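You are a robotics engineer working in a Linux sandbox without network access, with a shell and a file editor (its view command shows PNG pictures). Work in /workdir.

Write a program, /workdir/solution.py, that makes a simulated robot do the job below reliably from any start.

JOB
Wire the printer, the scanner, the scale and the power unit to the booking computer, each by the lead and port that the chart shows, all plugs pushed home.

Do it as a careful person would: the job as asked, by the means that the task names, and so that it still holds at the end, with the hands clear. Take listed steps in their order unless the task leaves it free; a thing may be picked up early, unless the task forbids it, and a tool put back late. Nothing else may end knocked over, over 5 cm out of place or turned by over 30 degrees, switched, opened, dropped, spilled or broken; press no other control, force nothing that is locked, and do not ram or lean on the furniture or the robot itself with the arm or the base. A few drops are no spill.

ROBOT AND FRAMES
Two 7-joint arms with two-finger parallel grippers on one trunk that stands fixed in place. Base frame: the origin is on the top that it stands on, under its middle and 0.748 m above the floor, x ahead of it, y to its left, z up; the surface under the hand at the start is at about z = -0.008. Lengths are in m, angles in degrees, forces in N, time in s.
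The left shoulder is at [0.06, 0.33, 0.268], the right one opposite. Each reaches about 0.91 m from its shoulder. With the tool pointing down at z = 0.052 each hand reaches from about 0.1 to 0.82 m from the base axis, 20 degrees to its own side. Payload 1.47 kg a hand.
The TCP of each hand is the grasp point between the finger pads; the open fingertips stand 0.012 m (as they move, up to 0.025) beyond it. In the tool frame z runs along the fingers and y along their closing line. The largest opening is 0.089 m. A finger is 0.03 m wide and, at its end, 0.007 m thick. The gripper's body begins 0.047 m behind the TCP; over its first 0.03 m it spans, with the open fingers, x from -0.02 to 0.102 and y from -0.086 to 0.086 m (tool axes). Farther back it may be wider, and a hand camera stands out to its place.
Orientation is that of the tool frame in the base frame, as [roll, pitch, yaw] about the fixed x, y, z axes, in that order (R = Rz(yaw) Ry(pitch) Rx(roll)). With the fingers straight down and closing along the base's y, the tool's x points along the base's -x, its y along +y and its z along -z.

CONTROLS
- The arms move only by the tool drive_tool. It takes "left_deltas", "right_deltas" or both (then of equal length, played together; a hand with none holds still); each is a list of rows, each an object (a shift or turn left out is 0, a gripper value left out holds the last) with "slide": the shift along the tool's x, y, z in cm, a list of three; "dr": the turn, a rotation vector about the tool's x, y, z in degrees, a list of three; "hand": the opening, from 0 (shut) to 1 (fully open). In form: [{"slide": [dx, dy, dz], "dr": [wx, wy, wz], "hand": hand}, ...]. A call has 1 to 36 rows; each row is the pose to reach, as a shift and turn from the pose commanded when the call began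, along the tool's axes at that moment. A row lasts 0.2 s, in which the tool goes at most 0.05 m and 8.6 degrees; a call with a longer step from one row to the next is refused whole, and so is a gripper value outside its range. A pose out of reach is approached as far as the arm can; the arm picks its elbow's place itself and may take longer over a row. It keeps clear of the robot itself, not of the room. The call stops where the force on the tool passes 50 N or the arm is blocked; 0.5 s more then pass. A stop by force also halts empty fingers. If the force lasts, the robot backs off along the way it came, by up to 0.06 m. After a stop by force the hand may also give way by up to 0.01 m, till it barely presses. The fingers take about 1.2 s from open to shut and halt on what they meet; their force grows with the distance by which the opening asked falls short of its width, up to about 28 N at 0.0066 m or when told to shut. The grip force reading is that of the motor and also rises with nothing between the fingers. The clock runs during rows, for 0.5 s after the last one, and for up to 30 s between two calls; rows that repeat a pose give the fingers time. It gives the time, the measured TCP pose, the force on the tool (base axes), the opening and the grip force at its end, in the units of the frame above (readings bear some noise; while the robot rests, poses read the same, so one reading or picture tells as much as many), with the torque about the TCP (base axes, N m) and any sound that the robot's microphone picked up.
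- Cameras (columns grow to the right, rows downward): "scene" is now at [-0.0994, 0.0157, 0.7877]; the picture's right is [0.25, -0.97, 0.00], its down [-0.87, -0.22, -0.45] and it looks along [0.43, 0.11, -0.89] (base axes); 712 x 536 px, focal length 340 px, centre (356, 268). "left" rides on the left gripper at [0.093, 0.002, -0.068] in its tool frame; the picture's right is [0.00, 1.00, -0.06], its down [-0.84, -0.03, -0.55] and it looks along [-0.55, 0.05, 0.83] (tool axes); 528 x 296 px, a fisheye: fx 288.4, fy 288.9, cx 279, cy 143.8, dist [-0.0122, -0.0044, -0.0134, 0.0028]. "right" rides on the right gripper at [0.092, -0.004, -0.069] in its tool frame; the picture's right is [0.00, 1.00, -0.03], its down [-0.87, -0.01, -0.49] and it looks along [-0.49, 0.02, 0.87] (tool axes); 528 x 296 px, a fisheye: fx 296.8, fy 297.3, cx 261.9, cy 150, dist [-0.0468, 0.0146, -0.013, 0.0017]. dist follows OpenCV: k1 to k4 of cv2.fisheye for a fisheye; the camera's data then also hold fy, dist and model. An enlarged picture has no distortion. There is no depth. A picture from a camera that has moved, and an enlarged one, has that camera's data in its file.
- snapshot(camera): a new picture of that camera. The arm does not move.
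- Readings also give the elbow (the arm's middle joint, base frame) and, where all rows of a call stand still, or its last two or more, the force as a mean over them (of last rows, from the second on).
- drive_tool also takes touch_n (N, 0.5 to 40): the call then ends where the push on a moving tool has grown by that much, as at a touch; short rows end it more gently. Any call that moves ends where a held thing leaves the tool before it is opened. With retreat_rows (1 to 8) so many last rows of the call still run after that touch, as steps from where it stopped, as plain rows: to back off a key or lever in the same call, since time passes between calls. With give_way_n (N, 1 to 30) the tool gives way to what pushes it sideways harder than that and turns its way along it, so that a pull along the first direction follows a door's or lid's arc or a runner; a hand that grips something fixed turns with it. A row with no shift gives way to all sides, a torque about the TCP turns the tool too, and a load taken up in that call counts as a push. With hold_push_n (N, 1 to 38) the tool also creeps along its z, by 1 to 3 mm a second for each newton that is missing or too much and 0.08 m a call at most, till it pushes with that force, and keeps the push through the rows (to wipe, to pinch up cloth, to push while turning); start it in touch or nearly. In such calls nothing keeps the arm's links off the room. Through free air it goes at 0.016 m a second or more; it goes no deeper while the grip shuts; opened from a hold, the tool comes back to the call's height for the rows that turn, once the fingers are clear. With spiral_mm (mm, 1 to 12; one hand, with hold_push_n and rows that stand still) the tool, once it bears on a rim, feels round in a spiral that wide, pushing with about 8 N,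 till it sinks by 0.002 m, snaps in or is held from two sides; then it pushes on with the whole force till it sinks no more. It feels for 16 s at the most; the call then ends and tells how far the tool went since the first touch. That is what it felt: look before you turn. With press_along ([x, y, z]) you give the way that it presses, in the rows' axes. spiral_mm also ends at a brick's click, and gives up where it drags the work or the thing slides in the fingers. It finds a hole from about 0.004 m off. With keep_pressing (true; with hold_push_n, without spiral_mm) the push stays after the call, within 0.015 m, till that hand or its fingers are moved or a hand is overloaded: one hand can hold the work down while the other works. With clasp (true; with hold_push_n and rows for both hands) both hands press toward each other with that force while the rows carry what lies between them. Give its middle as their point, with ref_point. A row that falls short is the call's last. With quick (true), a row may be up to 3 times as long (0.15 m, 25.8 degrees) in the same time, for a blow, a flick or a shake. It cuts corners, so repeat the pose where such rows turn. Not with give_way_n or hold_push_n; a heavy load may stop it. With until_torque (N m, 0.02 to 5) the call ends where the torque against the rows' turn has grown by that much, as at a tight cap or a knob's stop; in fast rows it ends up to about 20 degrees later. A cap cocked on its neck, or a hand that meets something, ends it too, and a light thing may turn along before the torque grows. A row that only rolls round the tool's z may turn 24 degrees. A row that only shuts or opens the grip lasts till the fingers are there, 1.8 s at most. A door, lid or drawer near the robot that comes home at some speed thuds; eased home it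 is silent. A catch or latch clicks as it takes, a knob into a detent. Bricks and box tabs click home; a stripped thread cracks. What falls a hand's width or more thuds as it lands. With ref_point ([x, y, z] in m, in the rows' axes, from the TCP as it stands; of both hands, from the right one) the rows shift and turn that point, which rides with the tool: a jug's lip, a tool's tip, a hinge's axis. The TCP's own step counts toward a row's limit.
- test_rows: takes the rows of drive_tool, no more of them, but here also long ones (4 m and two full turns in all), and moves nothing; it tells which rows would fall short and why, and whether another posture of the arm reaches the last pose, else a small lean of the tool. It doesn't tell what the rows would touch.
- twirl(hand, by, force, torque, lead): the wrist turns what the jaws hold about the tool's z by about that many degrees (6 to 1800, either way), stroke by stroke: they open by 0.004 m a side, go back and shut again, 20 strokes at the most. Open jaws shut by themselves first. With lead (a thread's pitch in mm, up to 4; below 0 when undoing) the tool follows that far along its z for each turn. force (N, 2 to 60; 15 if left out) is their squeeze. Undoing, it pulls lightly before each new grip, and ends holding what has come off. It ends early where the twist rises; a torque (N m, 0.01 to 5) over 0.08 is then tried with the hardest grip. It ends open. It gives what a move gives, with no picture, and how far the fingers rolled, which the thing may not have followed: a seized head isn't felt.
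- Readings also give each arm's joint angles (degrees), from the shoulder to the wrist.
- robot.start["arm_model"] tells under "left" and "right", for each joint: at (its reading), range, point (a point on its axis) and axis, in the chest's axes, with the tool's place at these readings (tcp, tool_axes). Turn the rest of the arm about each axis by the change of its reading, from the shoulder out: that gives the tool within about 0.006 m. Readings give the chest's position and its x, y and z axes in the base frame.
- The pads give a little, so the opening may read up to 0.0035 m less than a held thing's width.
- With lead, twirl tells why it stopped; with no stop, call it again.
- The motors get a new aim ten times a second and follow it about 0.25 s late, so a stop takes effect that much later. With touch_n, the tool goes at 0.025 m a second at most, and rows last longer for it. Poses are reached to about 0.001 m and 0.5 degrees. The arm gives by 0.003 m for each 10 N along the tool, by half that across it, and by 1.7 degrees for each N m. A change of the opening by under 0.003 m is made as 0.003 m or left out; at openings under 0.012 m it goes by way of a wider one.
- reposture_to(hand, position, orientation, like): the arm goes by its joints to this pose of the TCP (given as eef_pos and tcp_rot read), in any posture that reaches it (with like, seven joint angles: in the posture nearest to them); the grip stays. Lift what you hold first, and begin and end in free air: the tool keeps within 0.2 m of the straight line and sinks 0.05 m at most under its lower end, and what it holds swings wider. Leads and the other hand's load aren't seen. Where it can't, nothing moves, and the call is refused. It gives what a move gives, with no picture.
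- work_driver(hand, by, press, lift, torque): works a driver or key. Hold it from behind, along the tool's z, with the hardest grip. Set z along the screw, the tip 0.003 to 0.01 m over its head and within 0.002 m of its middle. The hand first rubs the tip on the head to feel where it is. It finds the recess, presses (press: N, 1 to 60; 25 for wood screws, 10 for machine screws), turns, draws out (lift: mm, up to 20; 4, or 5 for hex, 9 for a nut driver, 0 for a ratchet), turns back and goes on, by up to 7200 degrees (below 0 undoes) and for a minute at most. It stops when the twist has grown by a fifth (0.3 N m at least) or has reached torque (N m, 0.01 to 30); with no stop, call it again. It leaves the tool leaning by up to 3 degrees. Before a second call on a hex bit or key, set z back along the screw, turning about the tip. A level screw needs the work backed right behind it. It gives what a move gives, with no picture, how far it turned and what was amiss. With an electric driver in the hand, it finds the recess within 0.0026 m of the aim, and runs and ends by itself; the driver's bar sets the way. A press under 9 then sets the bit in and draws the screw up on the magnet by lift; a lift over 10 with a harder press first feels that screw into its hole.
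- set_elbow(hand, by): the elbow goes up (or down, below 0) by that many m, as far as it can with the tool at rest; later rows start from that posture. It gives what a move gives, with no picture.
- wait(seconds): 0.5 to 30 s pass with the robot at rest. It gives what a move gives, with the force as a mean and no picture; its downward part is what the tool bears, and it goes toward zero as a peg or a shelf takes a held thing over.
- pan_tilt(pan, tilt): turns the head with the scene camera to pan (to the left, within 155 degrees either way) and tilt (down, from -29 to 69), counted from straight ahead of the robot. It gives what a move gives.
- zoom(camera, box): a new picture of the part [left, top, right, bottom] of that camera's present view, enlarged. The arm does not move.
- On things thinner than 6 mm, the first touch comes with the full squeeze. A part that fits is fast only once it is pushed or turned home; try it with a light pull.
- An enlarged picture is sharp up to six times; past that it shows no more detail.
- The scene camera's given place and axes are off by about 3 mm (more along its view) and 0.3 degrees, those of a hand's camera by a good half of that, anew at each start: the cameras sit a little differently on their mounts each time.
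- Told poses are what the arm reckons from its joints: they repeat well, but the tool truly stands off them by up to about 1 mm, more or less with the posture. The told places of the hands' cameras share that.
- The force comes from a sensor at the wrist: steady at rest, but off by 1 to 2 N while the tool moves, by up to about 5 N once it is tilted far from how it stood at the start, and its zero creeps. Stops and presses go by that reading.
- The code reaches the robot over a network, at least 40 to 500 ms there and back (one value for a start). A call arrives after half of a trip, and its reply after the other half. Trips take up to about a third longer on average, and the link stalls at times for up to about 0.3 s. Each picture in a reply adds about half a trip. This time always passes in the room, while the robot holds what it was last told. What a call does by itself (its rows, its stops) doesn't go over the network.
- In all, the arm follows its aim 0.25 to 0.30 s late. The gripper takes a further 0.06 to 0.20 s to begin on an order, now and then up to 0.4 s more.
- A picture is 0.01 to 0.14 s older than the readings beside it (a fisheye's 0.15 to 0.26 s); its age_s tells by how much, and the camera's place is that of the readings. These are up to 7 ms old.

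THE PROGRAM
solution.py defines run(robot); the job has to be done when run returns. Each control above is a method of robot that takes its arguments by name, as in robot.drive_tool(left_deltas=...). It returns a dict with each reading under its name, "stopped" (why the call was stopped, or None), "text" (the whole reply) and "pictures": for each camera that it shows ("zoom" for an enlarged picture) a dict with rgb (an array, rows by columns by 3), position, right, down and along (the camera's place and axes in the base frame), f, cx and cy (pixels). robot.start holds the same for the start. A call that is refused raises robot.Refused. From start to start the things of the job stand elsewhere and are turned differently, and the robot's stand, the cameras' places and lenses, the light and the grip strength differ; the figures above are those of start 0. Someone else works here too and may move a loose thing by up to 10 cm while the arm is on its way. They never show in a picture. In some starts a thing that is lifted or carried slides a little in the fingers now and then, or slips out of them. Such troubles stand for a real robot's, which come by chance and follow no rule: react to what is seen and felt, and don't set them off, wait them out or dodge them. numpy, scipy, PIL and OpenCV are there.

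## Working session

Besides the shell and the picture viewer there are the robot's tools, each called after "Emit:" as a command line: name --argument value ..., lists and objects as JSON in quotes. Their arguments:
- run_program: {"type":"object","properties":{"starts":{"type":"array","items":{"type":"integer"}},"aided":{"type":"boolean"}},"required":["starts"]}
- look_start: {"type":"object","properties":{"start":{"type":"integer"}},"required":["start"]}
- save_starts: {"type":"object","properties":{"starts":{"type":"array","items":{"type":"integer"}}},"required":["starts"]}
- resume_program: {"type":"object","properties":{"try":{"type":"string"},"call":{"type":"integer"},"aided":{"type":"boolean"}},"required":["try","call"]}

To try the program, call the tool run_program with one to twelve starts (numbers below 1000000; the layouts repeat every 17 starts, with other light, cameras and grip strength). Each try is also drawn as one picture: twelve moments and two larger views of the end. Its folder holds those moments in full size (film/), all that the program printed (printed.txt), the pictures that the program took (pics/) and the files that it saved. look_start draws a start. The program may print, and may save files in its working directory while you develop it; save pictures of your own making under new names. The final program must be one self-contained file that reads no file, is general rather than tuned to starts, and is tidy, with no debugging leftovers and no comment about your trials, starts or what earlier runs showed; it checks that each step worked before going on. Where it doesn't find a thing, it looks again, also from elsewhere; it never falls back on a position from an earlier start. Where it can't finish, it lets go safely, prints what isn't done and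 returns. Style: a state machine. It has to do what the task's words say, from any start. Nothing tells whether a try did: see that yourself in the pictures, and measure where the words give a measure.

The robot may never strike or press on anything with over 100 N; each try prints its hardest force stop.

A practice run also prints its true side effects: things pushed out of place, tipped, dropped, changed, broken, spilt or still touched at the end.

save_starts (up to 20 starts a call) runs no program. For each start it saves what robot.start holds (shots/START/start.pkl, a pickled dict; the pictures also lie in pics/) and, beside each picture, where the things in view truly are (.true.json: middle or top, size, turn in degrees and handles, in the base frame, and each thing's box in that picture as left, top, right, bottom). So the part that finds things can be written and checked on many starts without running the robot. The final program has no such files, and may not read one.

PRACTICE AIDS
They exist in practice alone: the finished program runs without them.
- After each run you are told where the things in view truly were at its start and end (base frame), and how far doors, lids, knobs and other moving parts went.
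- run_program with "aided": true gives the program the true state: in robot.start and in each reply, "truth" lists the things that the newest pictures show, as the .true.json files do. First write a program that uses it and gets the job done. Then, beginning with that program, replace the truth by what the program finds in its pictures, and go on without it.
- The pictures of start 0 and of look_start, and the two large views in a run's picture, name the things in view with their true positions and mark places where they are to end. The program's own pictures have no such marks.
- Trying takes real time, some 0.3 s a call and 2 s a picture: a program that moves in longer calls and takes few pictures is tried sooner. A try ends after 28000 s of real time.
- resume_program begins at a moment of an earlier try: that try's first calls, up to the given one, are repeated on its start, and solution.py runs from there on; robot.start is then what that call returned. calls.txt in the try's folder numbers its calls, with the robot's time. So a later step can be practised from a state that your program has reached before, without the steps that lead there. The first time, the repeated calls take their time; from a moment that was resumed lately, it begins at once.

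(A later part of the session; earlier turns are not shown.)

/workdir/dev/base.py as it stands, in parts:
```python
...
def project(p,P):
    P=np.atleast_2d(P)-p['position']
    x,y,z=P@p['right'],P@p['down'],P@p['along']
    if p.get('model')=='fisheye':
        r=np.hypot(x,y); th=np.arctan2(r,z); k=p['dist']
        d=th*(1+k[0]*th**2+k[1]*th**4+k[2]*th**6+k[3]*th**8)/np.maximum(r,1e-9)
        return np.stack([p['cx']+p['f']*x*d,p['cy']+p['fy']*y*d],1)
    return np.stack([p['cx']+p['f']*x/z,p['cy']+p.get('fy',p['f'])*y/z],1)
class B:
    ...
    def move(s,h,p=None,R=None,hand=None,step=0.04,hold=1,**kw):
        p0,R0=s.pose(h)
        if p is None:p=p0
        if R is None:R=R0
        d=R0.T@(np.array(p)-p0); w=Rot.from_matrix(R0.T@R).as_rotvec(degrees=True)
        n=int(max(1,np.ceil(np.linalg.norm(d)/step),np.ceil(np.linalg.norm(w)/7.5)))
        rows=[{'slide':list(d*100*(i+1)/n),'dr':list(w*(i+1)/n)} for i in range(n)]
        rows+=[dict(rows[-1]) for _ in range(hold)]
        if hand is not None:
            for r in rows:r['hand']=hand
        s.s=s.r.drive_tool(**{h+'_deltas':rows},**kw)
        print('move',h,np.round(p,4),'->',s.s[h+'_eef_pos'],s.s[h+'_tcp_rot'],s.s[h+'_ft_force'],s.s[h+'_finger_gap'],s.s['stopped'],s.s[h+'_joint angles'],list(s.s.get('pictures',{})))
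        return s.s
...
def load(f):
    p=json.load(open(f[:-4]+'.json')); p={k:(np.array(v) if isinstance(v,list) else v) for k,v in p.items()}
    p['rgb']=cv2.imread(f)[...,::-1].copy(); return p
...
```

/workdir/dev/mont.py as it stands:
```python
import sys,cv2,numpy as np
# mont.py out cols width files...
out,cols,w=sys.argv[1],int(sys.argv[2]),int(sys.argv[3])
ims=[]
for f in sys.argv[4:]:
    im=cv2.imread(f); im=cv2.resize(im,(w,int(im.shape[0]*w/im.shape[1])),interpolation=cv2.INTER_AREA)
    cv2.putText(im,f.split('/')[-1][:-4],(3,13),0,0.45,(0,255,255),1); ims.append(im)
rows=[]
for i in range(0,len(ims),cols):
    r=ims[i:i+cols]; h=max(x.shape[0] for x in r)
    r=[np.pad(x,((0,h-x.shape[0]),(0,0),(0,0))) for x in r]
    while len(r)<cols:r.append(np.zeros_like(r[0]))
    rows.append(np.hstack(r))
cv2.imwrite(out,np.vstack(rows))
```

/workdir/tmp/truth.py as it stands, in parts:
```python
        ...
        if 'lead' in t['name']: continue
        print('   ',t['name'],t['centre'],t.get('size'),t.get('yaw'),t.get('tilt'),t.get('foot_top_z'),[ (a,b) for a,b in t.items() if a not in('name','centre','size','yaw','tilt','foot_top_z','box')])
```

Emit:
run_program --starts '[17,18,19,20,21,22,23,24,25]' --aided true

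```text
start 17: the program ran to its end; ended at 8 s after 7 calls; force stops 0; side effects: none; picture: runs/012_start17/film.png
truly, at the start (base frame, m): white lead middle [0.203, 0.299, -0.005]; white plug middle [0.209, 0.526, -0.003], turned -9.0 degrees; white plug middle [0.258, 0.104, -0.003], turned -110.0 degrees; orange lead middle [0.247, 0.226, -0.004]; orange plug middle [0.299, 0.388, -0.003], turned -63.0 degrees; orange plug middle [0.302, 0.031, -0.003], turned -173.0 degrees; yellow lead middle [0.353, -0.036, -0.005]; yellow plug middle [0.37, 0.167, -0.001], turned -5.0 degrees; yellow plug middle [0.335, -0.239, -0.001], turned 175.0 degrees; black lead middle [0.161, -0.043, -0.005]; black plug middle [0.144, 0.191, -0.002], turned -8.0 degrees; black plug middle [0.287, -0.236, -0.002], turned -128.0 degrees; wiring chart middle [0.637, 0.001, 0.124], turned -87.0 degrees; booking computer middle [0.469, 0.112, 0.024], turned -87.0 degrees; desk scale middle [0.454, -0.111, 0.027], turned -86.0 degrees; desk scanner middle [0.403, 0.295, 0.075], turned -85.0 degrees
truly, at the end (base frame, m): white lead middle [0.203, 0.299, -0.005]; white plug middle [0.209, 0.526, -0.003], turned -9.0 degrees; white plug middle [0.258, 0.104, -0.003], turned -110.0 degrees; orange lead middle [0.247, 0.226, -0.004]; orange plug middle [0.299, 0.388, -0.003], turned -63.0 degrees; orange plug middle [0.302, 0.031, -0.003], turned -173.0 degrees; yellow lead middle [0.353, -0.036, -0.005]; yellow plug middle [0.37, 0.167, -0.001], turned -5.0 degrees; yellow plug middle [0.335, -0.239, -0.001], turned 175.0 degrees; black lead middle [0.161, -0.043, -0.005]; black plug middle [0.144, 0.191, -0.002], turned -8.0 degrees; black plug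 middle [0.287, -0.236, -0.002], turned -128.0 degrees

start 18: the program ran to its end; ended at 9 s after 7 calls; force stops 0; side effects: none; picture: runs/012_start18/film.png
truly, at the start (base frame, m): white lead middle [0.115, 0.063, 0.0]; white plug middle [0.206, 0.252, 0.003], turned -51.0 degrees; white plug middle [0.099, -0.161, 0.003], turned 169.0 degrees; orange lead middle [0.275, 0.079, 0.0]; orange plug middle [0.256, 0.29, 0.003], turned 5.0 degrees; orange plug middle [0.295, -0.132, 0.003], turned -175.0 degrees; yellow lead middle [0.373, -0.185, 0.001]; yellow plug middle [0.305, 0.003, 0.004], turned 21.0 degrees; yellow plug middle [0.366, -0.372, 0.004], turned 151.0 degrees; black lead middle [0.357, -0.074, 0.001]; black plug middle [0.318, 0.148, 0.004], turned 41.0 degrees; black plug middle [0.276, -0.292, 0.004], turned 126.0 degrees; desk scanner middle [0.45, 0.161, 0.08], turned -79.0 degrees; booking computer middle [0.462, -0.062, 0.029], turned -91.0 degrees; waybill printer middle [0.431, 0.303, 0.053], turned -66.0 degrees; desk scale middle [0.483, -0.291, 0.033], turned -92.0 degrees
truly, at the end (base frame, m): white lead middle [0.115, 0.063, 0.0]; white plug middle [0.206, 0.252, 0.003], turned -51.0 degrees; white plug middle [0.099, -0.161, 0.003], turned 169.0 degrees; orange lead middle [0.275, 0.079, 0.0]; orange plug middle [0.256, 0.29, 0.003], turned 5.0 degrees; orange plug middle [0.295, -0.132, 0.003], turned -175.0 degrees; yellow lead middle [0.373, -0.185, 0.001]; yellow plug middle [0.305, 0.003, 0.004], turned 21.0 degrees; yellow plug middle [0.366, -0.372, 0.004], turned 151.0 degrees; black lead middle [0.357, -0.074, 0.001]; black plug middle [0.318, 0.148, 0.004], turned 41.0 degrees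; black plug middle [0.276, -0.292, 0.004], turned 126.0 degrees

start 19: the program ran to its end; ended at 9 s after 7 calls; force stops 0; side effects: none; picture: runs/012_start19/film.png
truly, at the start (base frame, m): white lead middle [0.199, 0.206, 0.002]; white plug middle [0.3, 0.377, 0.005], turned -60.0 degrees; white plug middle [0.212, -0.013, 0.005], turned -177.0 degrees; orange lead middle [0.29, 0.064, 0.002]; orange plug middle [0.29, 0.275, 0.005], turned 2.0 degrees; orange plug middle [0.267, -0.145, 0.005], turned 169.0 degrees; yellow lead middle [0.307, -0.119, 0.003]; yellow plug middle [0.333, 0.081, 0.006], turned -2.0 degrees; yellow plug middle [0.271, -0.315, 0.006], turned 169.0 degrees; black lead middle [0.389, -0.184, 0.002]; black plug middle [0.384, 0.042, 0.006], turned 47.0 degrees; black plug middle [0.281, -0.398, 0.006], turned 137.0 degrees; desk scale middle [0.479, -0.261, 0.035], turned -95.0 degrees; desk scanner middle [0.475, 0.155, 0.082], turned -86.0 degrees; power unit middle [0.501, -0.42, 0.034], turned -82.0 degrees; booking computer middle [0.488, -0.039, 0.031], turned -86.0 degrees
truly, at the end (base frame, m): white lead middle [0.199, 0.206, 0.002]; white plug middle [0.3, 0.377, 0.005], turned -60.0 degrees; white plug middle [0.212, -0.013, 0.005], turned -177.0 degrees; orange lead middle [0.29, 0.064, 0.002]; orange plug middle [0.29, 0.275, 0.005], turned 2.0 degrees; orange plug middle [0.267, -0.145, 0.005], turned 169.0 degrees; yellow lead middle [0.307, -0.119, 0.003]; yellow plug middle [0.333, 0.081, 0.006], turned -2.0 degrees; yellow plug middle [0.271, -0.315, 0.006], turned 169.0 degrees; black lead middle [0.389, -0.184, 0.002]; black plug middle [0.384, 0.042, 0.006], turned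 47.0 degrees; black plug middle [0.281, -0.398, 0.006], turned 137.0 degrees

start 20: the program ran to its end; ended at 10 s after 7 calls; force stops 0; side effects: none; picture: runs/012_start20/film.png
truly, at the start (base frame, m): white lead middle [0.275, 0.225, -0.007]; white plug middle [0.234, 0.429, -0.004], turned 48.0 degrees; white plug middle [0.286, 0.006, -0.004], turned -153.0 degrees; orange lead middle [0.235, 0.161, -0.007]; orange plug middle [0.216, 0.348, -0.004], turned 51.0 degrees; orange plug middle [0.237, -0.027, -0.004], turned -128.0 degrees; yellow lead middle [0.383, -0.001, -0.006]; yellow plug middle [0.375, 0.202, -0.003], turned 2.0 degrees; yellow plug middle [0.391, -0.204, -0.003], turned -178.0 degrees; black lead middle [0.324, -0.074, -0.006]; black plug middle [0.302, 0.171, -0.003], turned 5.0 degrees; black plug middle [0.347, -0.32, -0.003], turned -175.0 degrees; waybill printer middle [0.444, 0.48, 0.046], turned -94.0 degrees; desk scanner middle [0.475, 0.335, 0.073], turned -98.0 degrees; wiring chart middle [0.635, 0.06, 0.123], turned -90.0 degrees; desk scale middle [0.461, -0.087, 0.026], turned -93.0 degrees
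truly, at the end (base frame, m): white lead middle [0.275, 0.225, -0.007]; white plug middle [0.234, 0.429, -0.004], turned 48.0 degrees; white plug middle [0.286, 0.006, -0.004], turned -153.0 degrees; orange lead middle [0.235, 0.161, -0.007]; orange plug middle [0.216, 0.348, -0.004], turned 51.0 degrees; orange plug middle [0.237, -0.027, -0.004], turned -128.0 degrees; yellow lead middle [0.383, -0.001, -0.006]; yellow plug middle [0.375, 0.202, -0.003], turned 2.0 degrees; yellow plug middle [0.391, -0.204, -0.003], turned -178.0 degrees; black lead middle [0.324, -0.074, -0.006]; black plug middle [0.302, 0.171, -0.003], turned 5.0 degrees; black plug middle [0.347, -0.32, -0.003], turned -175.0 degrees

start 21: the program ran to its end; ended at 10 s after 7 calls; force stops 0; side effects: none; picture: runs/012_start21/film.png
truly, at the start (base frame, m): white lead middle [0.179, 0.044, 0.003]; white plug middle [0.252, 0.255, 0.005], turned -7.0 degrees; white plug middle [0.094, -0.167, 0.005], turned 172.0 degrees; orange lead middle [0.344, 0.012, 0.003]; orange plug middle [0.366, 0.195, 0.005], turned -39.0 degrees; orange plug middle [0.371, -0.176, 0.005], turned 145.0 degrees; yellow lead middle [0.334, -0.095, 0.004]; yellow plug middle [0.265, 0.088, 0.007], turned 27.0 degrees; yellow plug middle [0.345, -0.292, 0.007], turned 178.0 degrees; black lead middle [0.311, -0.123, 0.004]; black plug middle [0.391, 0.105, 0.006], turned -30.0 degrees; black plug middle [0.293, -0.367, 0.006], turned -176.0 degrees; desk scanner middle [0.478, 0.149, 0.083], turned -87.0 degrees; desk scale middle [0.468, -0.26, 0.035], turned -92.0 degrees; waybill printer middle [0.45, 0.332, 0.055], turned -36.0 degrees; booking computer middle [0.462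, -0.044, 0.032], turned -95.0 degrees
truly, at the end (base frame, m): white lead middle [0.179, 0.044, 0.003]; white plug middle [0.252, 0.255, 0.005], turned -7.0 degrees; white plug middle [0.094, -0.167, 0.005], turned 172.0 degrees; orange lead middle [0.344, 0.012, 0.003]; orange plug middle [0.366, 0.195, 0.005], turned -39.0 degrees; orange plug middle [0.371, -0.176, 0.005], turned 145.0 degrees; yellow lead middle [0.334, -0.095, 0.004]; yellow plug middle [0.265, 0.088, 0.007], turned 27.0 degrees; yellow plug middle [0.345, -0.292, 0.007], turned 178.0 degrees; black lead middle [0.311, -0.123, 0.004]; black plug middle [0.391, 0.105, 0.006], turned -30.0 degrees; black plug middle [0.293, -0.367, 0.006], turned -176.0 degrees

start 22: the program ran to its end; ended at 9 s after 7 calls; force stops 0; side effects: none; picture: runs/012_start22/film.png
truly, at the start (base frame, m): white lead middle [0.232, 0.114, -0.003]; white plug middle [0.22, 0.311, -0.001], turned 47.0 degrees; white plug middle [0.16, -0.095, -0.001], turned 178.0 degrees; orange lead middle [0.282, 0.012, -0.003]; orange plug middle [0.319, 0.214, -0.001], turned -26.0 degrees; orange plug middle [0.218, -0.169, -0.001], turned 119.0 degrees; yellow lead middle [0.335, -0.189, -0.003]; yellow plug middle [0.381, 0.006, 0.001], turned -16.0 degrees; yellow plug middle [0.226, -0.338, 0.001], turned 111.0 degrees; black lead middle [0.275, -0.232, -0.003]; black plug middle [0.263, 0.014, 0.0], turned -6.0 degrees; black plug middle [0.299, -0.477, 0.0], turned -172.0 degrees; desk scale middle [0.442, -0.269, 0.029], turned -90.0 degrees; desk scanner middle [0.425, 0.169, 0.077], turned -88.0 degrees; booking computer middle [0.465, -0.05, 0.026], turned -94.0 degrees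; power unit middle [0.391, -0.428, 0.029], turned -91.0 degrees
truly, at the end (base frame, m): white lead middle [0.232, 0.114, -0.003]; white plug middle [0.22, 0.311, -0.001], turned 47.0 degrees; white plug middle [0.16, -0.095, -0.001], turned 178.0 degrees; orange lead middle [0.282, 0.012, -0.003]; orange plug middle [0.319, 0.214, -0.001], turned -26.0 degrees; orange plug middle [0.218, -0.169, -0.001], turned 119.0 degrees; yellow lead middle [0.335, -0.189, -0.003]; yellow plug middle [0.381, 0.006, 0.001], turned -16.0 degrees; yellow plug middle [0.226, -0.338, 0.001], turned 111.0 degrees; black lead middle [0.275, -0.232, -0.003]; black plug middle [0.263, 0.014, 0.0], turned -6.0 degrees; black plug middle [0.299, -0.477, 0.0], turned -172.0 degrees

start 23: the program ran to its end; ended at 12 s after 7 calls; force stops 0; side effects: none; picture: runs/012_start23/film.png
truly, at the start (base frame, m): white lead middle [0.21, 0.262, -0.001]; white plug middle [0.298, 0.469, 0.002], turned -5.0 degrees; white plug middle [0.194, 0.047, 0.002], turned -160.0 degrees; orange lead middle [0.33, 0.303, -0.001]; orange plug middle [0.339, 0.514, 0.002], turned -2.0 degrees; orange plug middle [0.321, 0.092, 0.002], turned 178.0 degrees; yellow lead middle [0.31, -0.024, 0.0]; yellow plug middle [0.291, 0.178, 0.003], turned 8.0 degrees; yellow plug middle [0.371, -0.213, 0.003], turned -144.0 degrees; black lead middle [0.267, 0.039, 0.0]; black plug middle [0.249, 0.285, 0.003], turned 7.0 degrees; black plug middle [0.284, -0.206, 0.003], turned -168.0 degrees; desk scanner middle [0.41, 0.331, 0.079], turned -83.0 degrees; desk scale middle [0.49, -0.083, 0.032], turned -86.0 degrees; wiring chart middle [0.647, 0.079, 0.129], turned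 -85.0 degrees; booking computer middle [0.466, 0.134, 0.028], turned -86.0 degrees
truly, at the end (base frame, m): white lead middle [0.21, 0.262, -0.001]; white plug middle [0.298, 0.469, 0.002], turned -5.0 degrees; white plug middle [0.194, 0.047, 0.002], turned -160.0 degrees; orange lead middle [0.33, 0.303, -0.001]; orange plug middle [0.339, 0.514, 0.002], turned -2.0 degrees; orange plug middle [0.321, 0.092, 0.002], turned 178.0 degrees; yellow lead middle [0.31, -0.024, 0.0]; yellow plug middle [0.291, 0.178, 0.003], turned 8.0 degrees; yellow plug middle [0.371, -0.213, 0.003], turned -144.0 degrees; black lead middle [0.267, 0.039, 0.0]; black plug middle [0.249, 0.285, 0.003], turned 7.0 degrees; black plug middle [0.284, -0.206, 0.003], turned -168.0 degrees

start 24: the program ran to its end; ended at 7 s after 7 calls; force stops 0; side effects: none; picture: runs/012_start24/film.png
truly, at the start (base frame, m): white lead middle [0.224, -0.473, 0.002]; white plug middle [0.246, -0.249, 0.005], turned -5.0 degrees; white plug middle [0.107, -0.646, 0.005], turned 104.0 degrees; orange lead middle [0.289, -0.226, 0.003]; orange plug middle [0.302, -0.028, 0.005], turned -17.0 degrees; orange plug middle [0.328, -0.418, 0.005], turned 179.0 degrees; yellow lead middle [0.194, -0.473, 0.003]; yellow plug middle [0.282, -0.3, 0.006], turned -31.0 degrees; yellow plug middle [0.209, -0.657, 0.006], turned -147.0 degrees; black lead middle [0.354, -0.42, 0.003]; black plug middle [0.348, -0.173, 0.006], turned 1.0 degrees; black plug middle [0.36, -0.667, 0.006], turned -179.0 degrees; waybill printer middle [0.435, -0.103, 0.055], turned -86.0 degrees; desk scanner middle [0.434, -0.251, 0.082], turned -96.0 degrees; orange t-shirt middle [0.388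, 0.294, 0.001], its own corners (two of the hem, then the upper outer ends) [[0.156, 0.461, 0.001], [0.155, 0.128, 0.002], [0.502, 0.041, 0.002], [0.503, 0.546, 0.002]], the middle of its top edge [0.59, 0.293, 0.001], 100% lying open
truly, at the end (base frame, m): white lead middle [0.224, -0.473, 0.002]; white plug middle [0.246, -0.249, 0.005], turned -5.0 degrees; white plug middle [0.107, -0.646, 0.005], turned 104.0 degrees; orange lead middle [0.289, -0.226, 0.003]; orange plug middle [0.302, -0.028, 0.005], turned -17.0 degrees; orange plug middle [0.328, -0.418, 0.005], turned 179.0 degrees; yellow lead middle [0.194, -0.473, 0.003]; yellow plug middle [0.282, -0.3, 0.006], turned -31.0 degrees; yellow plug middle [0.209, -0.657, 0.006], turned -147.0 degrees; black lead middle [0.354, -0.42, 0.003]; black plug middle [0.348, -0.173, 0.006], turned 1.0 degrees; black plug middle [0.36, -0.667, 0.006], turned -179.0 degrees

start 25: the program ran to its end; ended at 11 s after 7 calls; force stops 0; side effects: none; picture: runs/012_start25/film.png
truly, at the start (base frame, m): white lead middle [0.239, 0.15, 0.001]; white plug middle [0.259, 0.38, 0.003], turned -5.0 degrees; white plug middle [0.218, -0.081, 0.003], turned 175.0 degrees; orange lead middle [0.275, 0.092, 0.002]; orange plug middle [0.209, 0.29, 0.003], turned 6.0 degrees; orange plug middle [0.311, -0.113, 0.003], turned -177.0 degrees; yellow lead middle [0.372, -0.093, 0.001]; yellow plug middle [0.368, 0.11, 0.005], turned 1.0 degrees; yellow plug middle [0.376, -0.297, 0.005], turned -179.0 degrees; black lead middle [0.234, -0.041, 0.001]; black plug middle [0.18, 0.197, 0.004], turned 3.0 degrees; black plug middle [0.276, -0.279, 0.004], turned -170.0 degrees; desk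 scale middle [0.475, -0.227, 0.033], turned -92.0 degrees; desk scanner middle [0.449, 0.203, 0.081], turned -69.0 degrees; booking computer middle [0.47, -0.012, 0.03], turned -87.0 degrees; power unit middle [0.506, -0.392, 0.033], turned -150.0 degrees
truly, at the end (base frame, m): white lead middle [0.239, 0.15, 0.001]; white plug middle [0.259, 0.38, 0.003], turned -5.0 degrees; white plug middle [0.218, -0.081, 0.003], turned 175.0 degrees; orange lead middle [0.275, 0.092, 0.002]; orange plug middle [0.209, 0.29, 0.003], turned 6.0 degrees; orange plug middle [0.311, -0.113, 0.003], turned -177.0 degrees; yellow lead middle [0.372, -0.093, 0.001]; yellow plug middle [0.368, 0.11, 0.005], turned 1.0 degrees; yellow plug middle [0.376, -0.297, 0.005], turned -179.0 degrees; black lead middle [0.234, -0.041, 0.001]; black plug middle [0.18, 0.197, 0.004], turned 3.0 degrees; black plug middle [0.276, -0.279, 0.004], turned -170.0 degrees
```

Emit:
run_program --starts '[26,27,28,29,30,31,32,33]' --aided true

```text
start 26: the program ran to its end; ended at 8 s after 7 calls; force stops 0; side effects: none; picture: runs/013_start26/film.png
truly, at the start (base frame, m): white lead middle [0.282, 0.031, 0.003]; white plug middle [0.297, 0.246, 0.005], turned 26.0 degrees; white plug middle [0.267, -0.184, 0.005], turned -155.0 degrees; orange lead middle [0.353, 0.117, 0.003]; orange plug middle [0.387, 0.326, 0.005], turned -9.0 degrees; orange plug middle [0.318, -0.092, 0.005], turned 172.0 degrees; yellow lead middle [0.337, -0.094, 0.003]; yellow plug middle [0.393, 0.092, 0.007], turned -44.0 degrees; yellow plug middle [0.312, -0.295, 0.007], turned 169.0 degrees; black lead middle [0.202, -0.193, 0.003]; black plug middle [0.253, 0.033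, 0.006], turned -42.0 degrees; black plug middle [0.273, -0.416, 0.006], turned -139.0 degrees; desk scanner middle [0.492, 0.192, 0.083], turned -111.0 degrees; waybill printer middle [0.507, 0.336, 0.055], turned -108.0 degrees; desk scale middle [0.438, -0.231, 0.035], turned -101.0 degrees; booking computer middle [0.473, -0.011, 0.032], turned -101.0 degrees
truly, at the end (base frame, m): white lead middle [0.282, 0.031, 0.003]; white plug middle [0.297, 0.246, 0.005], turned 26.0 degrees; white plug middle [0.267, -0.184, 0.005], turned -155.0 degrees; orange lead middle [0.353, 0.117, 0.003]; orange plug middle [0.387, 0.326, 0.005], turned -9.0 degrees; orange plug middle [0.318, -0.092, 0.005], turned 172.0 degrees; yellow lead middle [0.337, -0.094, 0.003]; yellow plug middle [0.393, 0.092, 0.007], turned -44.0 degrees; yellow plug middle [0.312, -0.295, 0.007], turned 169.0 degrees; black lead middle [0.202, -0.193, 0.003]; black plug middle [0.253, 0.033, 0.006], turned -42.0 degrees; black plug middle [0.273, -0.416, 0.006], turned -139.0 degrees

start 27: the program ran to its end; ended at 8 s after 7 calls; force stops 0; side effects: none; picture: runs/013_start27/film.png
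truly, at the start (base frame, m): white lead middle [0.3, 0.211, -0.003]; white plug middle [0.359, 0.435, -0.001], turned -15.0 degrees; white plug middle [0.241, -0.013, -0.001], turned 165.0 degrees; orange lead middle [0.253, 0.038, -0.001]; orange plug middle [0.342, 0.21, -0.001], turned -59.0 degrees; orange plug middle [0.184, -0.154, -0.001], turned 144.0 degrees; yellow lead middle [0.29, -0.139, -0.003]; yellow plug middle [0.354, 0.039, 0.001], turned -15.0 degrees; yellow plug middle [0.346, -0.29, 0.001], turned -114.0 degrees; black lead middle [0.29, -0.174, 0.0]; black plug middle [0.326, 0.069, 0.0], turned -8.0 degrees; black plug middle [0.25, -0.415, 0.0], turned 162.0 degrees; desk scanner middle [0.458, 0.187, 0.077], turned -111.0 degrees; waybill printer middle [0.471, 0.347, 0.049], turned -133.0 degrees; booking computer middle [0.474, -0.02, 0.026], turned -94.0 degrees; desk scale middle [0.458, -0.242, 0.029], turned -94.0 degrees
truly, at the end (base frame, m): white lead middle [0.3, 0.211, -0.003]; white plug middle [0.359, 0.435, -0.001], turned -15.0 degrees; white plug middle [0.241, -0.013, -0.001], turned 165.0 degrees; orange lead middle [0.253, 0.038, -0.001]; orange plug middle [0.342, 0.21, -0.001], turned -59.0 degrees; orange plug middle [0.184, -0.154, -0.001], turned 144.0 degrees; yellow lead middle [0.29, -0.139, -0.003]; yellow plug middle [0.354, 0.039, 0.001], turned -15.0 degrees; yellow plug middle [0.346, -0.29, 0.001], turned -114.0 degrees; black lead middle [0.29, -0.174, 0.0]; black plug middle [0.326, 0.069, 0.0], turned -8.0 degrees; black plug middle [0.25, -0.415, 0.0], turned 162.0 degrees

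start 28: the program ran to its end; ended at 9 s after 7 calls; force stops 0; side effects: none; picture: runs/013_start28/film.png
truly, at the start (base frame, m): white lead middle [0.164, 0.122, -0.005]; white plug middle [0.235, 0.321, -0.002], turned 14.0 degrees; white plug middle [0.18, -0.078, -0.002], turned -142.0 degrees; orange lead middle [0.292, 0.166, -0.005]; orange plug middle [0.305, 0.356, -0.002], turned -29.0 degrees; orange plug middle [0.314, -0.026, -0.002], turned 157.0 degrees; yellow lead middle [0.346, -0.072, -0.004]; yellow plug middle [0.388, 0.122, -0.001], turned -26.0 degrees; yellow plug middle [0.325, -0.271, -0.001], turned 165.0 degrees; black lead middle [0.25, -0.107, -0.004]; black plug middle [0.255, 0.138, -0.001], turned -5.0 degrees; black plug middle [0.25, -0.351, -0.001], turned -179.0 degrees; desk scanner middle [0.406, 0.244, 0.075], turned -90.0 degrees; desk scale middle [0.445, -0.187, 0.028], turned -95.0 degrees; waybill printer middle [0.422, 0.406, 0.048], turned -111.0 degrees; booking computer middle [0.474, 0.045, 0.024], turned -92.0 degrees
truly, at the end (base frame, m): white lead middle [0.164, 0.122, -0.005]; white plug middle [0.235, 0.321, -0.002], turned 14.0 degrees; white plug middle [0.18, -0.078, -0.002], turned -142.0 degrees; orange lead middle [0.292, 0.166, -0.005]; orange plug middle [0.305, 0.356, -0.002], turned -29.0 degrees; orange plug middle [0.314, -0.026, -0.002], turned 157.0 degrees; yellow lead middle [0.346, -0.072, -0.004]; yellow plug middle [0.388, 0.122, -0.001], turned -26.0 degrees; yellow plug middle [0.325, -0.271, -0.001], turned 165.0 degrees; black lead middle [0.25, -0.107, -0.004]; black plug middle [0.255, 0.138, -0.001], turned -5.0 degrees; black plug middle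 [0.25, -0.351, -0.001], turned -179.0 degrees

start 29: the program ran to its end; ended at 7 s after 7 calls; force stops 0; side effects: none; picture: runs/013_start29/film.png
truly, at the start (base frame, m): white lead middle [0.258, -0.17, -0.001]; white plug middle [0.297, 0.021, 0.001], turned -51.0 degrees; white plug middle [0.21, -0.362, 0.001], turned 130.0 degrees; orange lead middle [0.366, -0.164, -0.001]; orange plug middle [0.336, 0.04, 0.001], turned 12.0 degrees; orange plug middle [0.397, -0.36, 0.001], turned -155.0 degrees; yellow lead middle [0.391, -0.424, -0.001]; yellow plug middle [0.362, -0.225, 0.003], turned 3.0 degrees; yellow plug middle [0.364, -0.612, 0.003], turned 143.0 degrees; black lead middle [0.306, -0.368, -0.001]; black plug middle [0.297, -0.121, 0.002], turned 2.0 degrees; black plug middle [0.315, -0.614, 0.002], turned -178.0 degrees; desk scanner middle [0.432, -0.059, 0.079], turned -85.0 degrees; waybill printer middle [0.467, 0.077, 0.051], turned -83.0 degrees; booking computer middle [0.476, -0.251, 0.028], turned -86.0 degrees
truly, at the end (base frame, m): white lead middle [0.258, -0.17, -0.001]; white plug middle [0.297, 0.021, 0.001], turned -51.0 degrees; white plug middle [0.21, -0.362, 0.001], turned 130.0 degrees; orange lead middle [0.366, -0.164, -0.001]; orange plug middle [0.336, 0.04, 0.001], turned 12.0 degrees; orange plug middle [0.397, -0.36, 0.001], turned -155.0 degrees; yellow lead middle [0.391, -0.424, -0.001]; yellow plug middle [0.362, -0.225, 0.003], turned 3.0 degrees; yellow plug middle [0.364, -0.612, 0.003], turned 143.0 degrees; black lead middle [0.306, -0.368, -0.001]; black plug middle [0.297, -0.121, 0.002], turned 2.0 degrees; black plug middle [0.315, -0.614, 0.002], turned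 -178.0 degrees

start 30: the program ran to its end; ended at 8 s after 7 calls; force stops 0; side effects: none; picture: runs/013_start30/film.png
truly, at the start (base frame, m): white lead middle [0.35, 0.097, -0.004]; white plug middle [0.271, 0.31, -0.001], turned 35.0 degrees; white plug middle [0.353, -0.117, -0.001], turned 148.0 degrees; orange lead middle [0.245, 0.102, -0.004]; orange plug middle [0.233, 0.314, -0.001], turned 1.0 degrees; orange plug middle [0.26, -0.109, -0.001], turned -176.0 degrees; yellow lead middle [0.286, -0.052, -0.003]; yellow plug middle [0.265, 0.15, 0.0], turned 6.0 degrees; yellow plug middle [0.341, -0.241, 0.0], turned -137.0 degrees; black lead middle [0.272, -0.03, -0.004]; black plug middle [0.25, 0.216, 0.0], turned 3.0 degrees; black plug middle [0.296, -0.275, 0.0], turned -175.0 degrees; desk scale middle [0.48, -0.18, 0.029], turned -93.0 degrees; desk scanner middle [0.443, 0.233, 0.076], turned -83.0 degrees; booking computer middle [0.481, 0.038, 0.025], turned -85.0 degrees; wiring chart middle [0.645, -0.01, 0.126], turned -86.0 degrees
truly, at the end (base frame, m): white lead middle [0.35, 0.097, -0.004]; white plug middle [0.271, 0.31, -0.001], turned 35.0 degrees; white plug middle [0.353, -0.117, -0.001], turned 148.0 degrees; orange lead middle [0.245, 0.102, -0.004]; orange plug middle [0.233, 0.314, -0.001], turned 1.0 degrees; orange plug middle [0.26, -0.109, -0.001], turned -176.0 degrees; yellow lead middle [0.286, -0.052, -0.003]; yellow plug middle [0.265, 0.15, 0.0], turned 6.0 degrees; yellow plug middle [0.341, -0.241, 0.0], turned -137.0 degrees; black lead middle [0.272, -0.03, -0.004]; black plug middle [0.25, 0.216, 0.0], turned 3.0 degrees; black plug middle [0.296, -0.275, 0.0],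 turned -175.0 degrees

start 31: the program ran to its end; ended at 10 s after 7 calls; force stops 0; side effects: none; picture: runs/013_start31/film.png
truly, at the start (base frame, m): white lead middle [0.172, 0.155, -0.002]; white plug middle [0.188, 0.374, -0.001], turned 18.0 degrees; white plug middle [0.125, -0.057, -0.001], turned -156.0 degrees; orange lead middle [0.228, 0.104, -0.003]; orange plug middle [0.164, 0.305, -0.001], turned 18.0 degrees; orange plug middle [0.291, -0.098, -0.001], turned -162.0 degrees; yellow lead middle [0.384, -0.148, -0.003]; yellow plug middle [0.383, 0.056, 0.001], turned 0.0 degrees; yellow plug middle [0.386, -0.351, 0.001], turned -180.0 degrees; black lead middle [0.286, -0.12, -0.003]; black plug middle [0.315, 0.124, 0.0], turned 6.0 degrees; black plug middle [0.249, -0.362, 0.0], turned 162.0 degrees; desk scanner middle [0.454, 0.212, 0.077], turned -91.0 degrees; desk scale middle [0.457, -0.202, 0.029], turned -89.0 degrees; wiring chart middle [0.632, -0.059, 0.126], turned -88.0 degrees; booking computer middle [0.465, 0.02, 0.026], turned -88.0 degrees
truly, at the end (base frame, m): white lead middle [0.172, 0.155, -0.002]; white plug middle [0.188, 0.374, -0.001], turned 18.0 degrees; white plug middle [0.125, -0.057, -0.001], turned -156.0 degrees; orange lead middle [0.228, 0.104, -0.003]; orange plug middle [0.164, 0.305, -0.001], turned 18.0 degrees; orange plug middle [0.291, -0.098, -0.001], turned -162.0 degrees; yellow lead middle [0.384, -0.148, -0.003]; yellow plug middle [0.383, 0.056, 0.001], turned 0.0 degrees; yellow plug middle [0.386, -0.351, 0.001], turned -180.0 degrees; black lead middle [0.286, -0.12, -0.003]; black plug middle [0.315, 0.124, 0.0], turned 6.0 degrees; black plug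 middle [0.249, -0.362, 0.0], turned 162.0 degrees

start 32: the program ran to its end; ended at 8 s after 7 calls; force stops 0; side effects: none; picture: runs/013_start32/film.png
truly, at the start (base frame, m): white lead middle [0.303, 0.378, -0.001]; white plug middle [0.227, 0.587, 0.002], turned 41.0 degrees; white plug middle [0.308, 0.15, 0.002], turned -178.0 degrees; orange lead middle [0.255, 0.122, 0.0]; orange plug middle [0.251, 0.325, 0.002], turned 15.0 degrees; orange plug middle [0.147, -0.027, 0.002], turned 105.0 degrees; yellow lead middle [0.373, 0.041, 0.0]; yellow plug middle [0.352, 0.239, 0.003], turned 8.0 degrees; yellow plug middle [0.304, -0.123, 0.003], turned 111.0 degrees; black lead middle [0.223, -0.024, 0.0]; black plug middle [0.186, 0.194, 0.003], turned 67.0 degrees; black plug middle [0.271, -0.25, 0.003], turned -137.0 degrees; wiring chart middle [0.639, 0.038, 0.129], turned -89.0 degrees; booking computer middle [0.466, 0.111, 0.028], turned -89.0 degrees; desk scale middle [0.456, -0.099, 0.032], turned -86.0 degrees; desk scanner middle [0.449, 0.306, 0.079], turned -96.0 degrees
truly, at the end (base frame, m): white lead middle [0.303, 0.378, -0.001]; white plug middle [0.227, 0.587, 0.002], turned 41.0 degrees; white plug middle [0.308, 0.15, 0.002], turned -178.0 degrees; orange lead middle [0.255, 0.122, 0.0]; orange plug middle [0.251, 0.325, 0.002], turned 15.0 degrees; orange plug middle [0.147, -0.027, 0.002], turned 105.0 degrees; yellow lead middle [0.373, 0.041, 0.0]; yellow plug middle [0.352, 0.239, 0.003], turned 8.0 degrees; yellow plug middle [0.304, -0.123, 0.003], turned 111.0 degrees; black lead middle [0.223, -0.024, 0.0]; black plug middle [0.186, 0.194, 0.003], turned 67.0 degrees; black plug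 middle [0.271, -0.25, 0.003], turned -137.0 degrees

start 33: the program ran to its end; ended at 10 s after 7 calls; force stops 0; side effects: none; picture: runs/013_start33/film.png
truly, at the start (base frame, m): white lead middle [0.305, -0.148, 0.003]; white plug middle [0.331, 0.07, 0.005], turned 11.0 degrees; white plug middle [0.238, -0.359, 0.005], turned 175.0 degrees; orange lead middle [0.336, -0.203, 0.004]; orange plug middle [0.277, -0.003, 0.005], turned 28.0 degrees; orange plug middle [0.371, -0.41, 0.005], turned -171.0 degrees; yellow lead middle [0.252, -0.526, 0.003]; yellow plug middle [0.286, -0.329, 0.007], turned -17.0 degrees; yellow plug middle [0.277, -0.724, 0.007], turned -162.0 degrees; black lead middle [0.323, -0.453, 0.003]; black plug middle [0.299, -0.218, 0.007], turned 12.0 degrees; black plug middle [0.307, -0.696, 0.006], turned 178.0 degrees; waybill printer middle [0.458, -0.069, 0.055], turned -87.0 degrees; desk scanner middle [0.446, -0.21, 0.083], turned -87.0 degrees; power unit middle [0.401, -0.821, 0.035], turned -82.0 degrees; desk scale middle [0.427, -0.633, 0.035], turned -89.0 degrees
truly, at the end (base frame, m): white lead middle [0.305, -0.148, 0.003]; white plug middle [0.331, 0.07, 0.005], turned 11.0 degrees; white plug middle [0.238, -0.359, 0.005], turned 175.0 degrees; orange lead middle [0.336, -0.203, 0.004]; orange plug middle [0.277, -0.003, 0.005], turned 28.0 degrees; orange plug middle [0.371, -0.41, 0.005], turned -171.0 degrees; yellow lead middle [0.252, -0.526, 0.003]; yellow plug middle [0.286, -0.329, 0.007], turned -17.0 degrees; yellow plug middle [0.277, -0.724, 0.007], turned -162.0 degrees; black lead middle [0.323, -0.453, 0.003]; black plug middle [0.299, -0.218, 0.007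], turned 12.0 degrees; black plug middle [0.307, -0.696, 0.006], turned 178.0 degrees
```

```bash
cd /workdir && ls runs/012_start17 runs/012_start17/pics && python -c "
import pickle
t=pickle.load(open('runs/012_start25/truth.pkl','rb')); print(type(t), len(t), str(t)[:300])
" && python dev/mont.py tmp/m0.png 3 600 runs/012_start{17,20,21,23,24,25}/pics/003_scene.png
```

```text
runs/012_start17:
calls.txt
chart.pkl
film
film.png
pics
printed.txt
solution.py
view.pkl
z0.pkl
z1.pkl
z2.pkl

runs/012_start17/pics:
000_left.json
000_left.png
000_right.json
000_right.png
000_scene.json
000_scene.png
004_scene.json
004_scene.png
005_zoom.json
005_zoom.png
006_zoom.json
006_zoom.png
007_zoom.json
007_zoom.png
008_zoom.json
008_zoom.pngTraceback (most recent call last):
  File "<string>", line 3, in <module>
    t=pickle.load(open('runs/012_start25/truth.pkl','rb')); print(type(t), len(t), str(t)[:300])
                  ~~~~^^^^^^^^^^^^^^^^^^^^^^^^^^^^^^^^^^^
FileNotFoundError: [Errno 2] No such file or directory: 'runs/012_start25/truth.pkl'
```

View /workdir/tmp/m0.png

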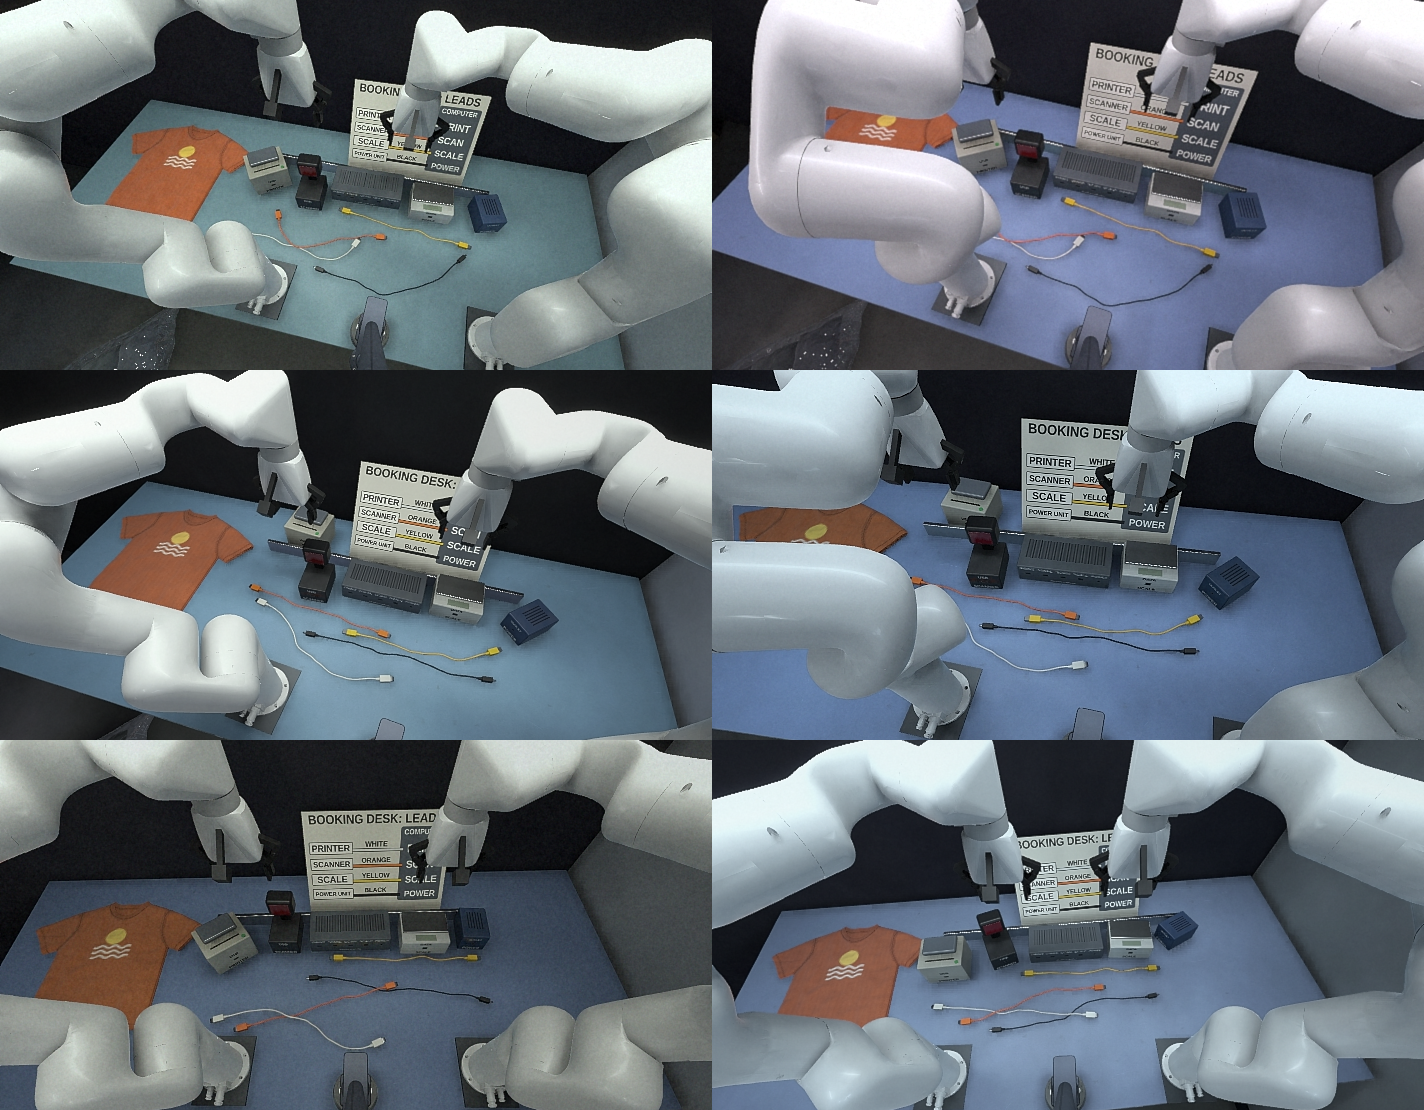

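```bash
cd /workdir && python dev/mont.py tmp/m0.png 3 600 runs/012_start{17,21,23,24,25}/pics/004_scene.png runs/013_start26/pics/004_scene.png
```

```text
(no output)
```

View /workdir/tmp/m0.png

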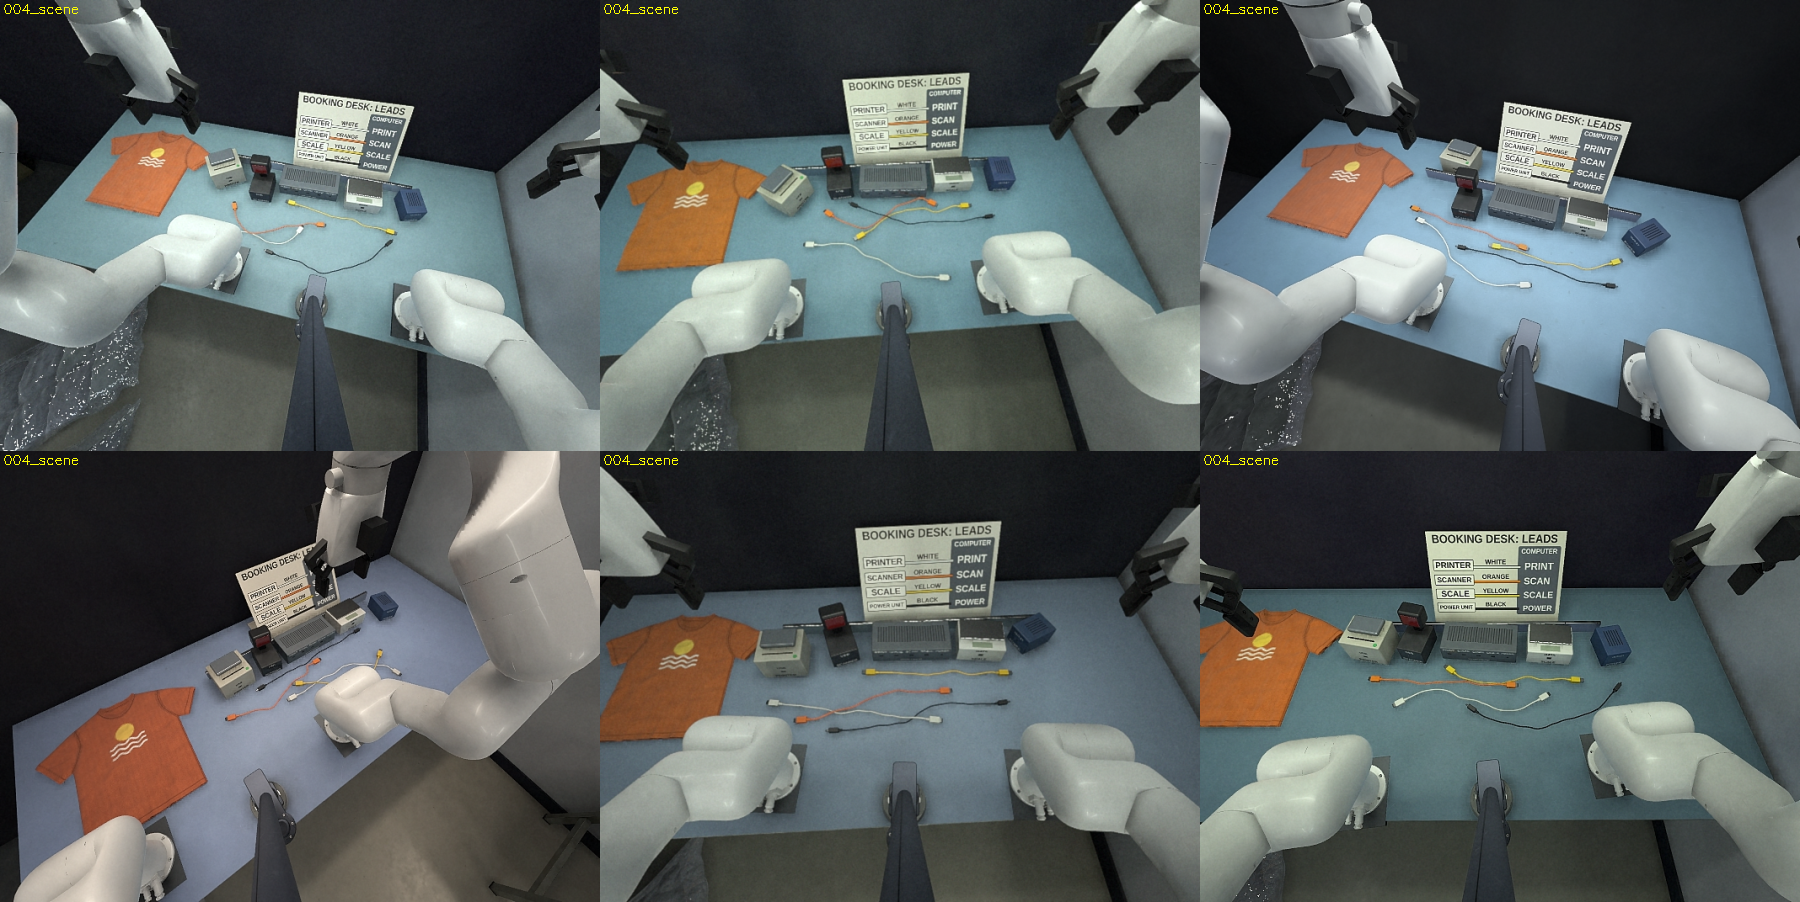

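```bash
cd /workdir && cat > tmp/r4.py <<'E'
import sys,glob; sys.path.insert(0,'dev')
from base import *
def top(i,z,xr=(0.33,0.68),res=0.0013):
    d=glob.glob(f'runs/01[23]_start{i}')[0]
    rs=[pickle.load(open(f'{d}/{n}.pkl','rb')) for n in('z0','z1','z2','view','chart')]
    th={}
    for r in rs:
        for t in r['truth']: th[t['name']]=t
    c=th['booking computer']; z0=c['foot_top_z'][0]; cy=c['centre'][1]
    X,Y=np.meshgrid(np.arange(xr[1],xr[0],-res),np.arange(cy+0.5,cy-0.55,-res),indexing='ij')
    P=np.stack([X,Y,np.full_like(X,z0+z)],-1); out=None
    for r in (rs[3],rs[0],rs[2],rs[1]):
        p=list(r['pictures'].values())[0]; uv=project(p,P.reshape(-1,3)).reshape(*X.shape,2).astype(np.float32)-0.5
        im=cv2.remap(p['rgb'],uv[...,0],uv[...,1],cv2.INTER_LINEAR); ok=(uv[...,0]>0)&(uv[...,0]<711)&(uv[...,1]>0)&(uv[...,1]<535)
        out=im if out is None else np.where(ok[...,None],im,out)
    out=np.ascontiguousarray(out[...,::-1])
    for k in range(-5,6):
        u=int((0.5-k*0.1)/res); cv2.line(out,(u,0),(u,12),(0,255,255),1)
    cv2.putText(out,f'{i%17} cy={cy}',(5,30),0,0.6,(0,255,255),1)
    print(i%17,{k.split()[-1][:5]:(v['centre'][0],round(v['centre'][1]-cy,3),v['yaw']+90) for k,v in sorted(th.items()) if 'plug' not in k and 'lead' not in k and 'yaw' in v})
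    return out
ims=[top(i,0.05) for i in range(17,34)]; ims.append(ims[0]*0)
ims=[m[:269,:807] for m in ims]
cv2.imwrite('tmp/m0.png',np.vstack([np.hstack(ims[i:i+2]) for i in range(0,10,2)]))
cv2.imwrite('tmp/m1.png',np.vstack([np.hstack(ims[i:i+2]) for i in range(10,18,2)]))
E
python tmp/r4.py
```

```text
Traceback (most recent call last):
  File "/workdir/tmp/r4.py", line 22, in <module>
    ims=[top(i,0.05) for i in range(17,34)]; ims.append(ims[0]*0)
         ~~~^^^^^^^^
  File "/workdir/tmp/r4.py", line 9, in top
    c=th['booking computer']; z0=c['foot_top_z'][0]; cy=c['centre'][1]
      ~~^^^^^^^^^^^^^^^^^^^^
KeyError: 'booking computer'
```

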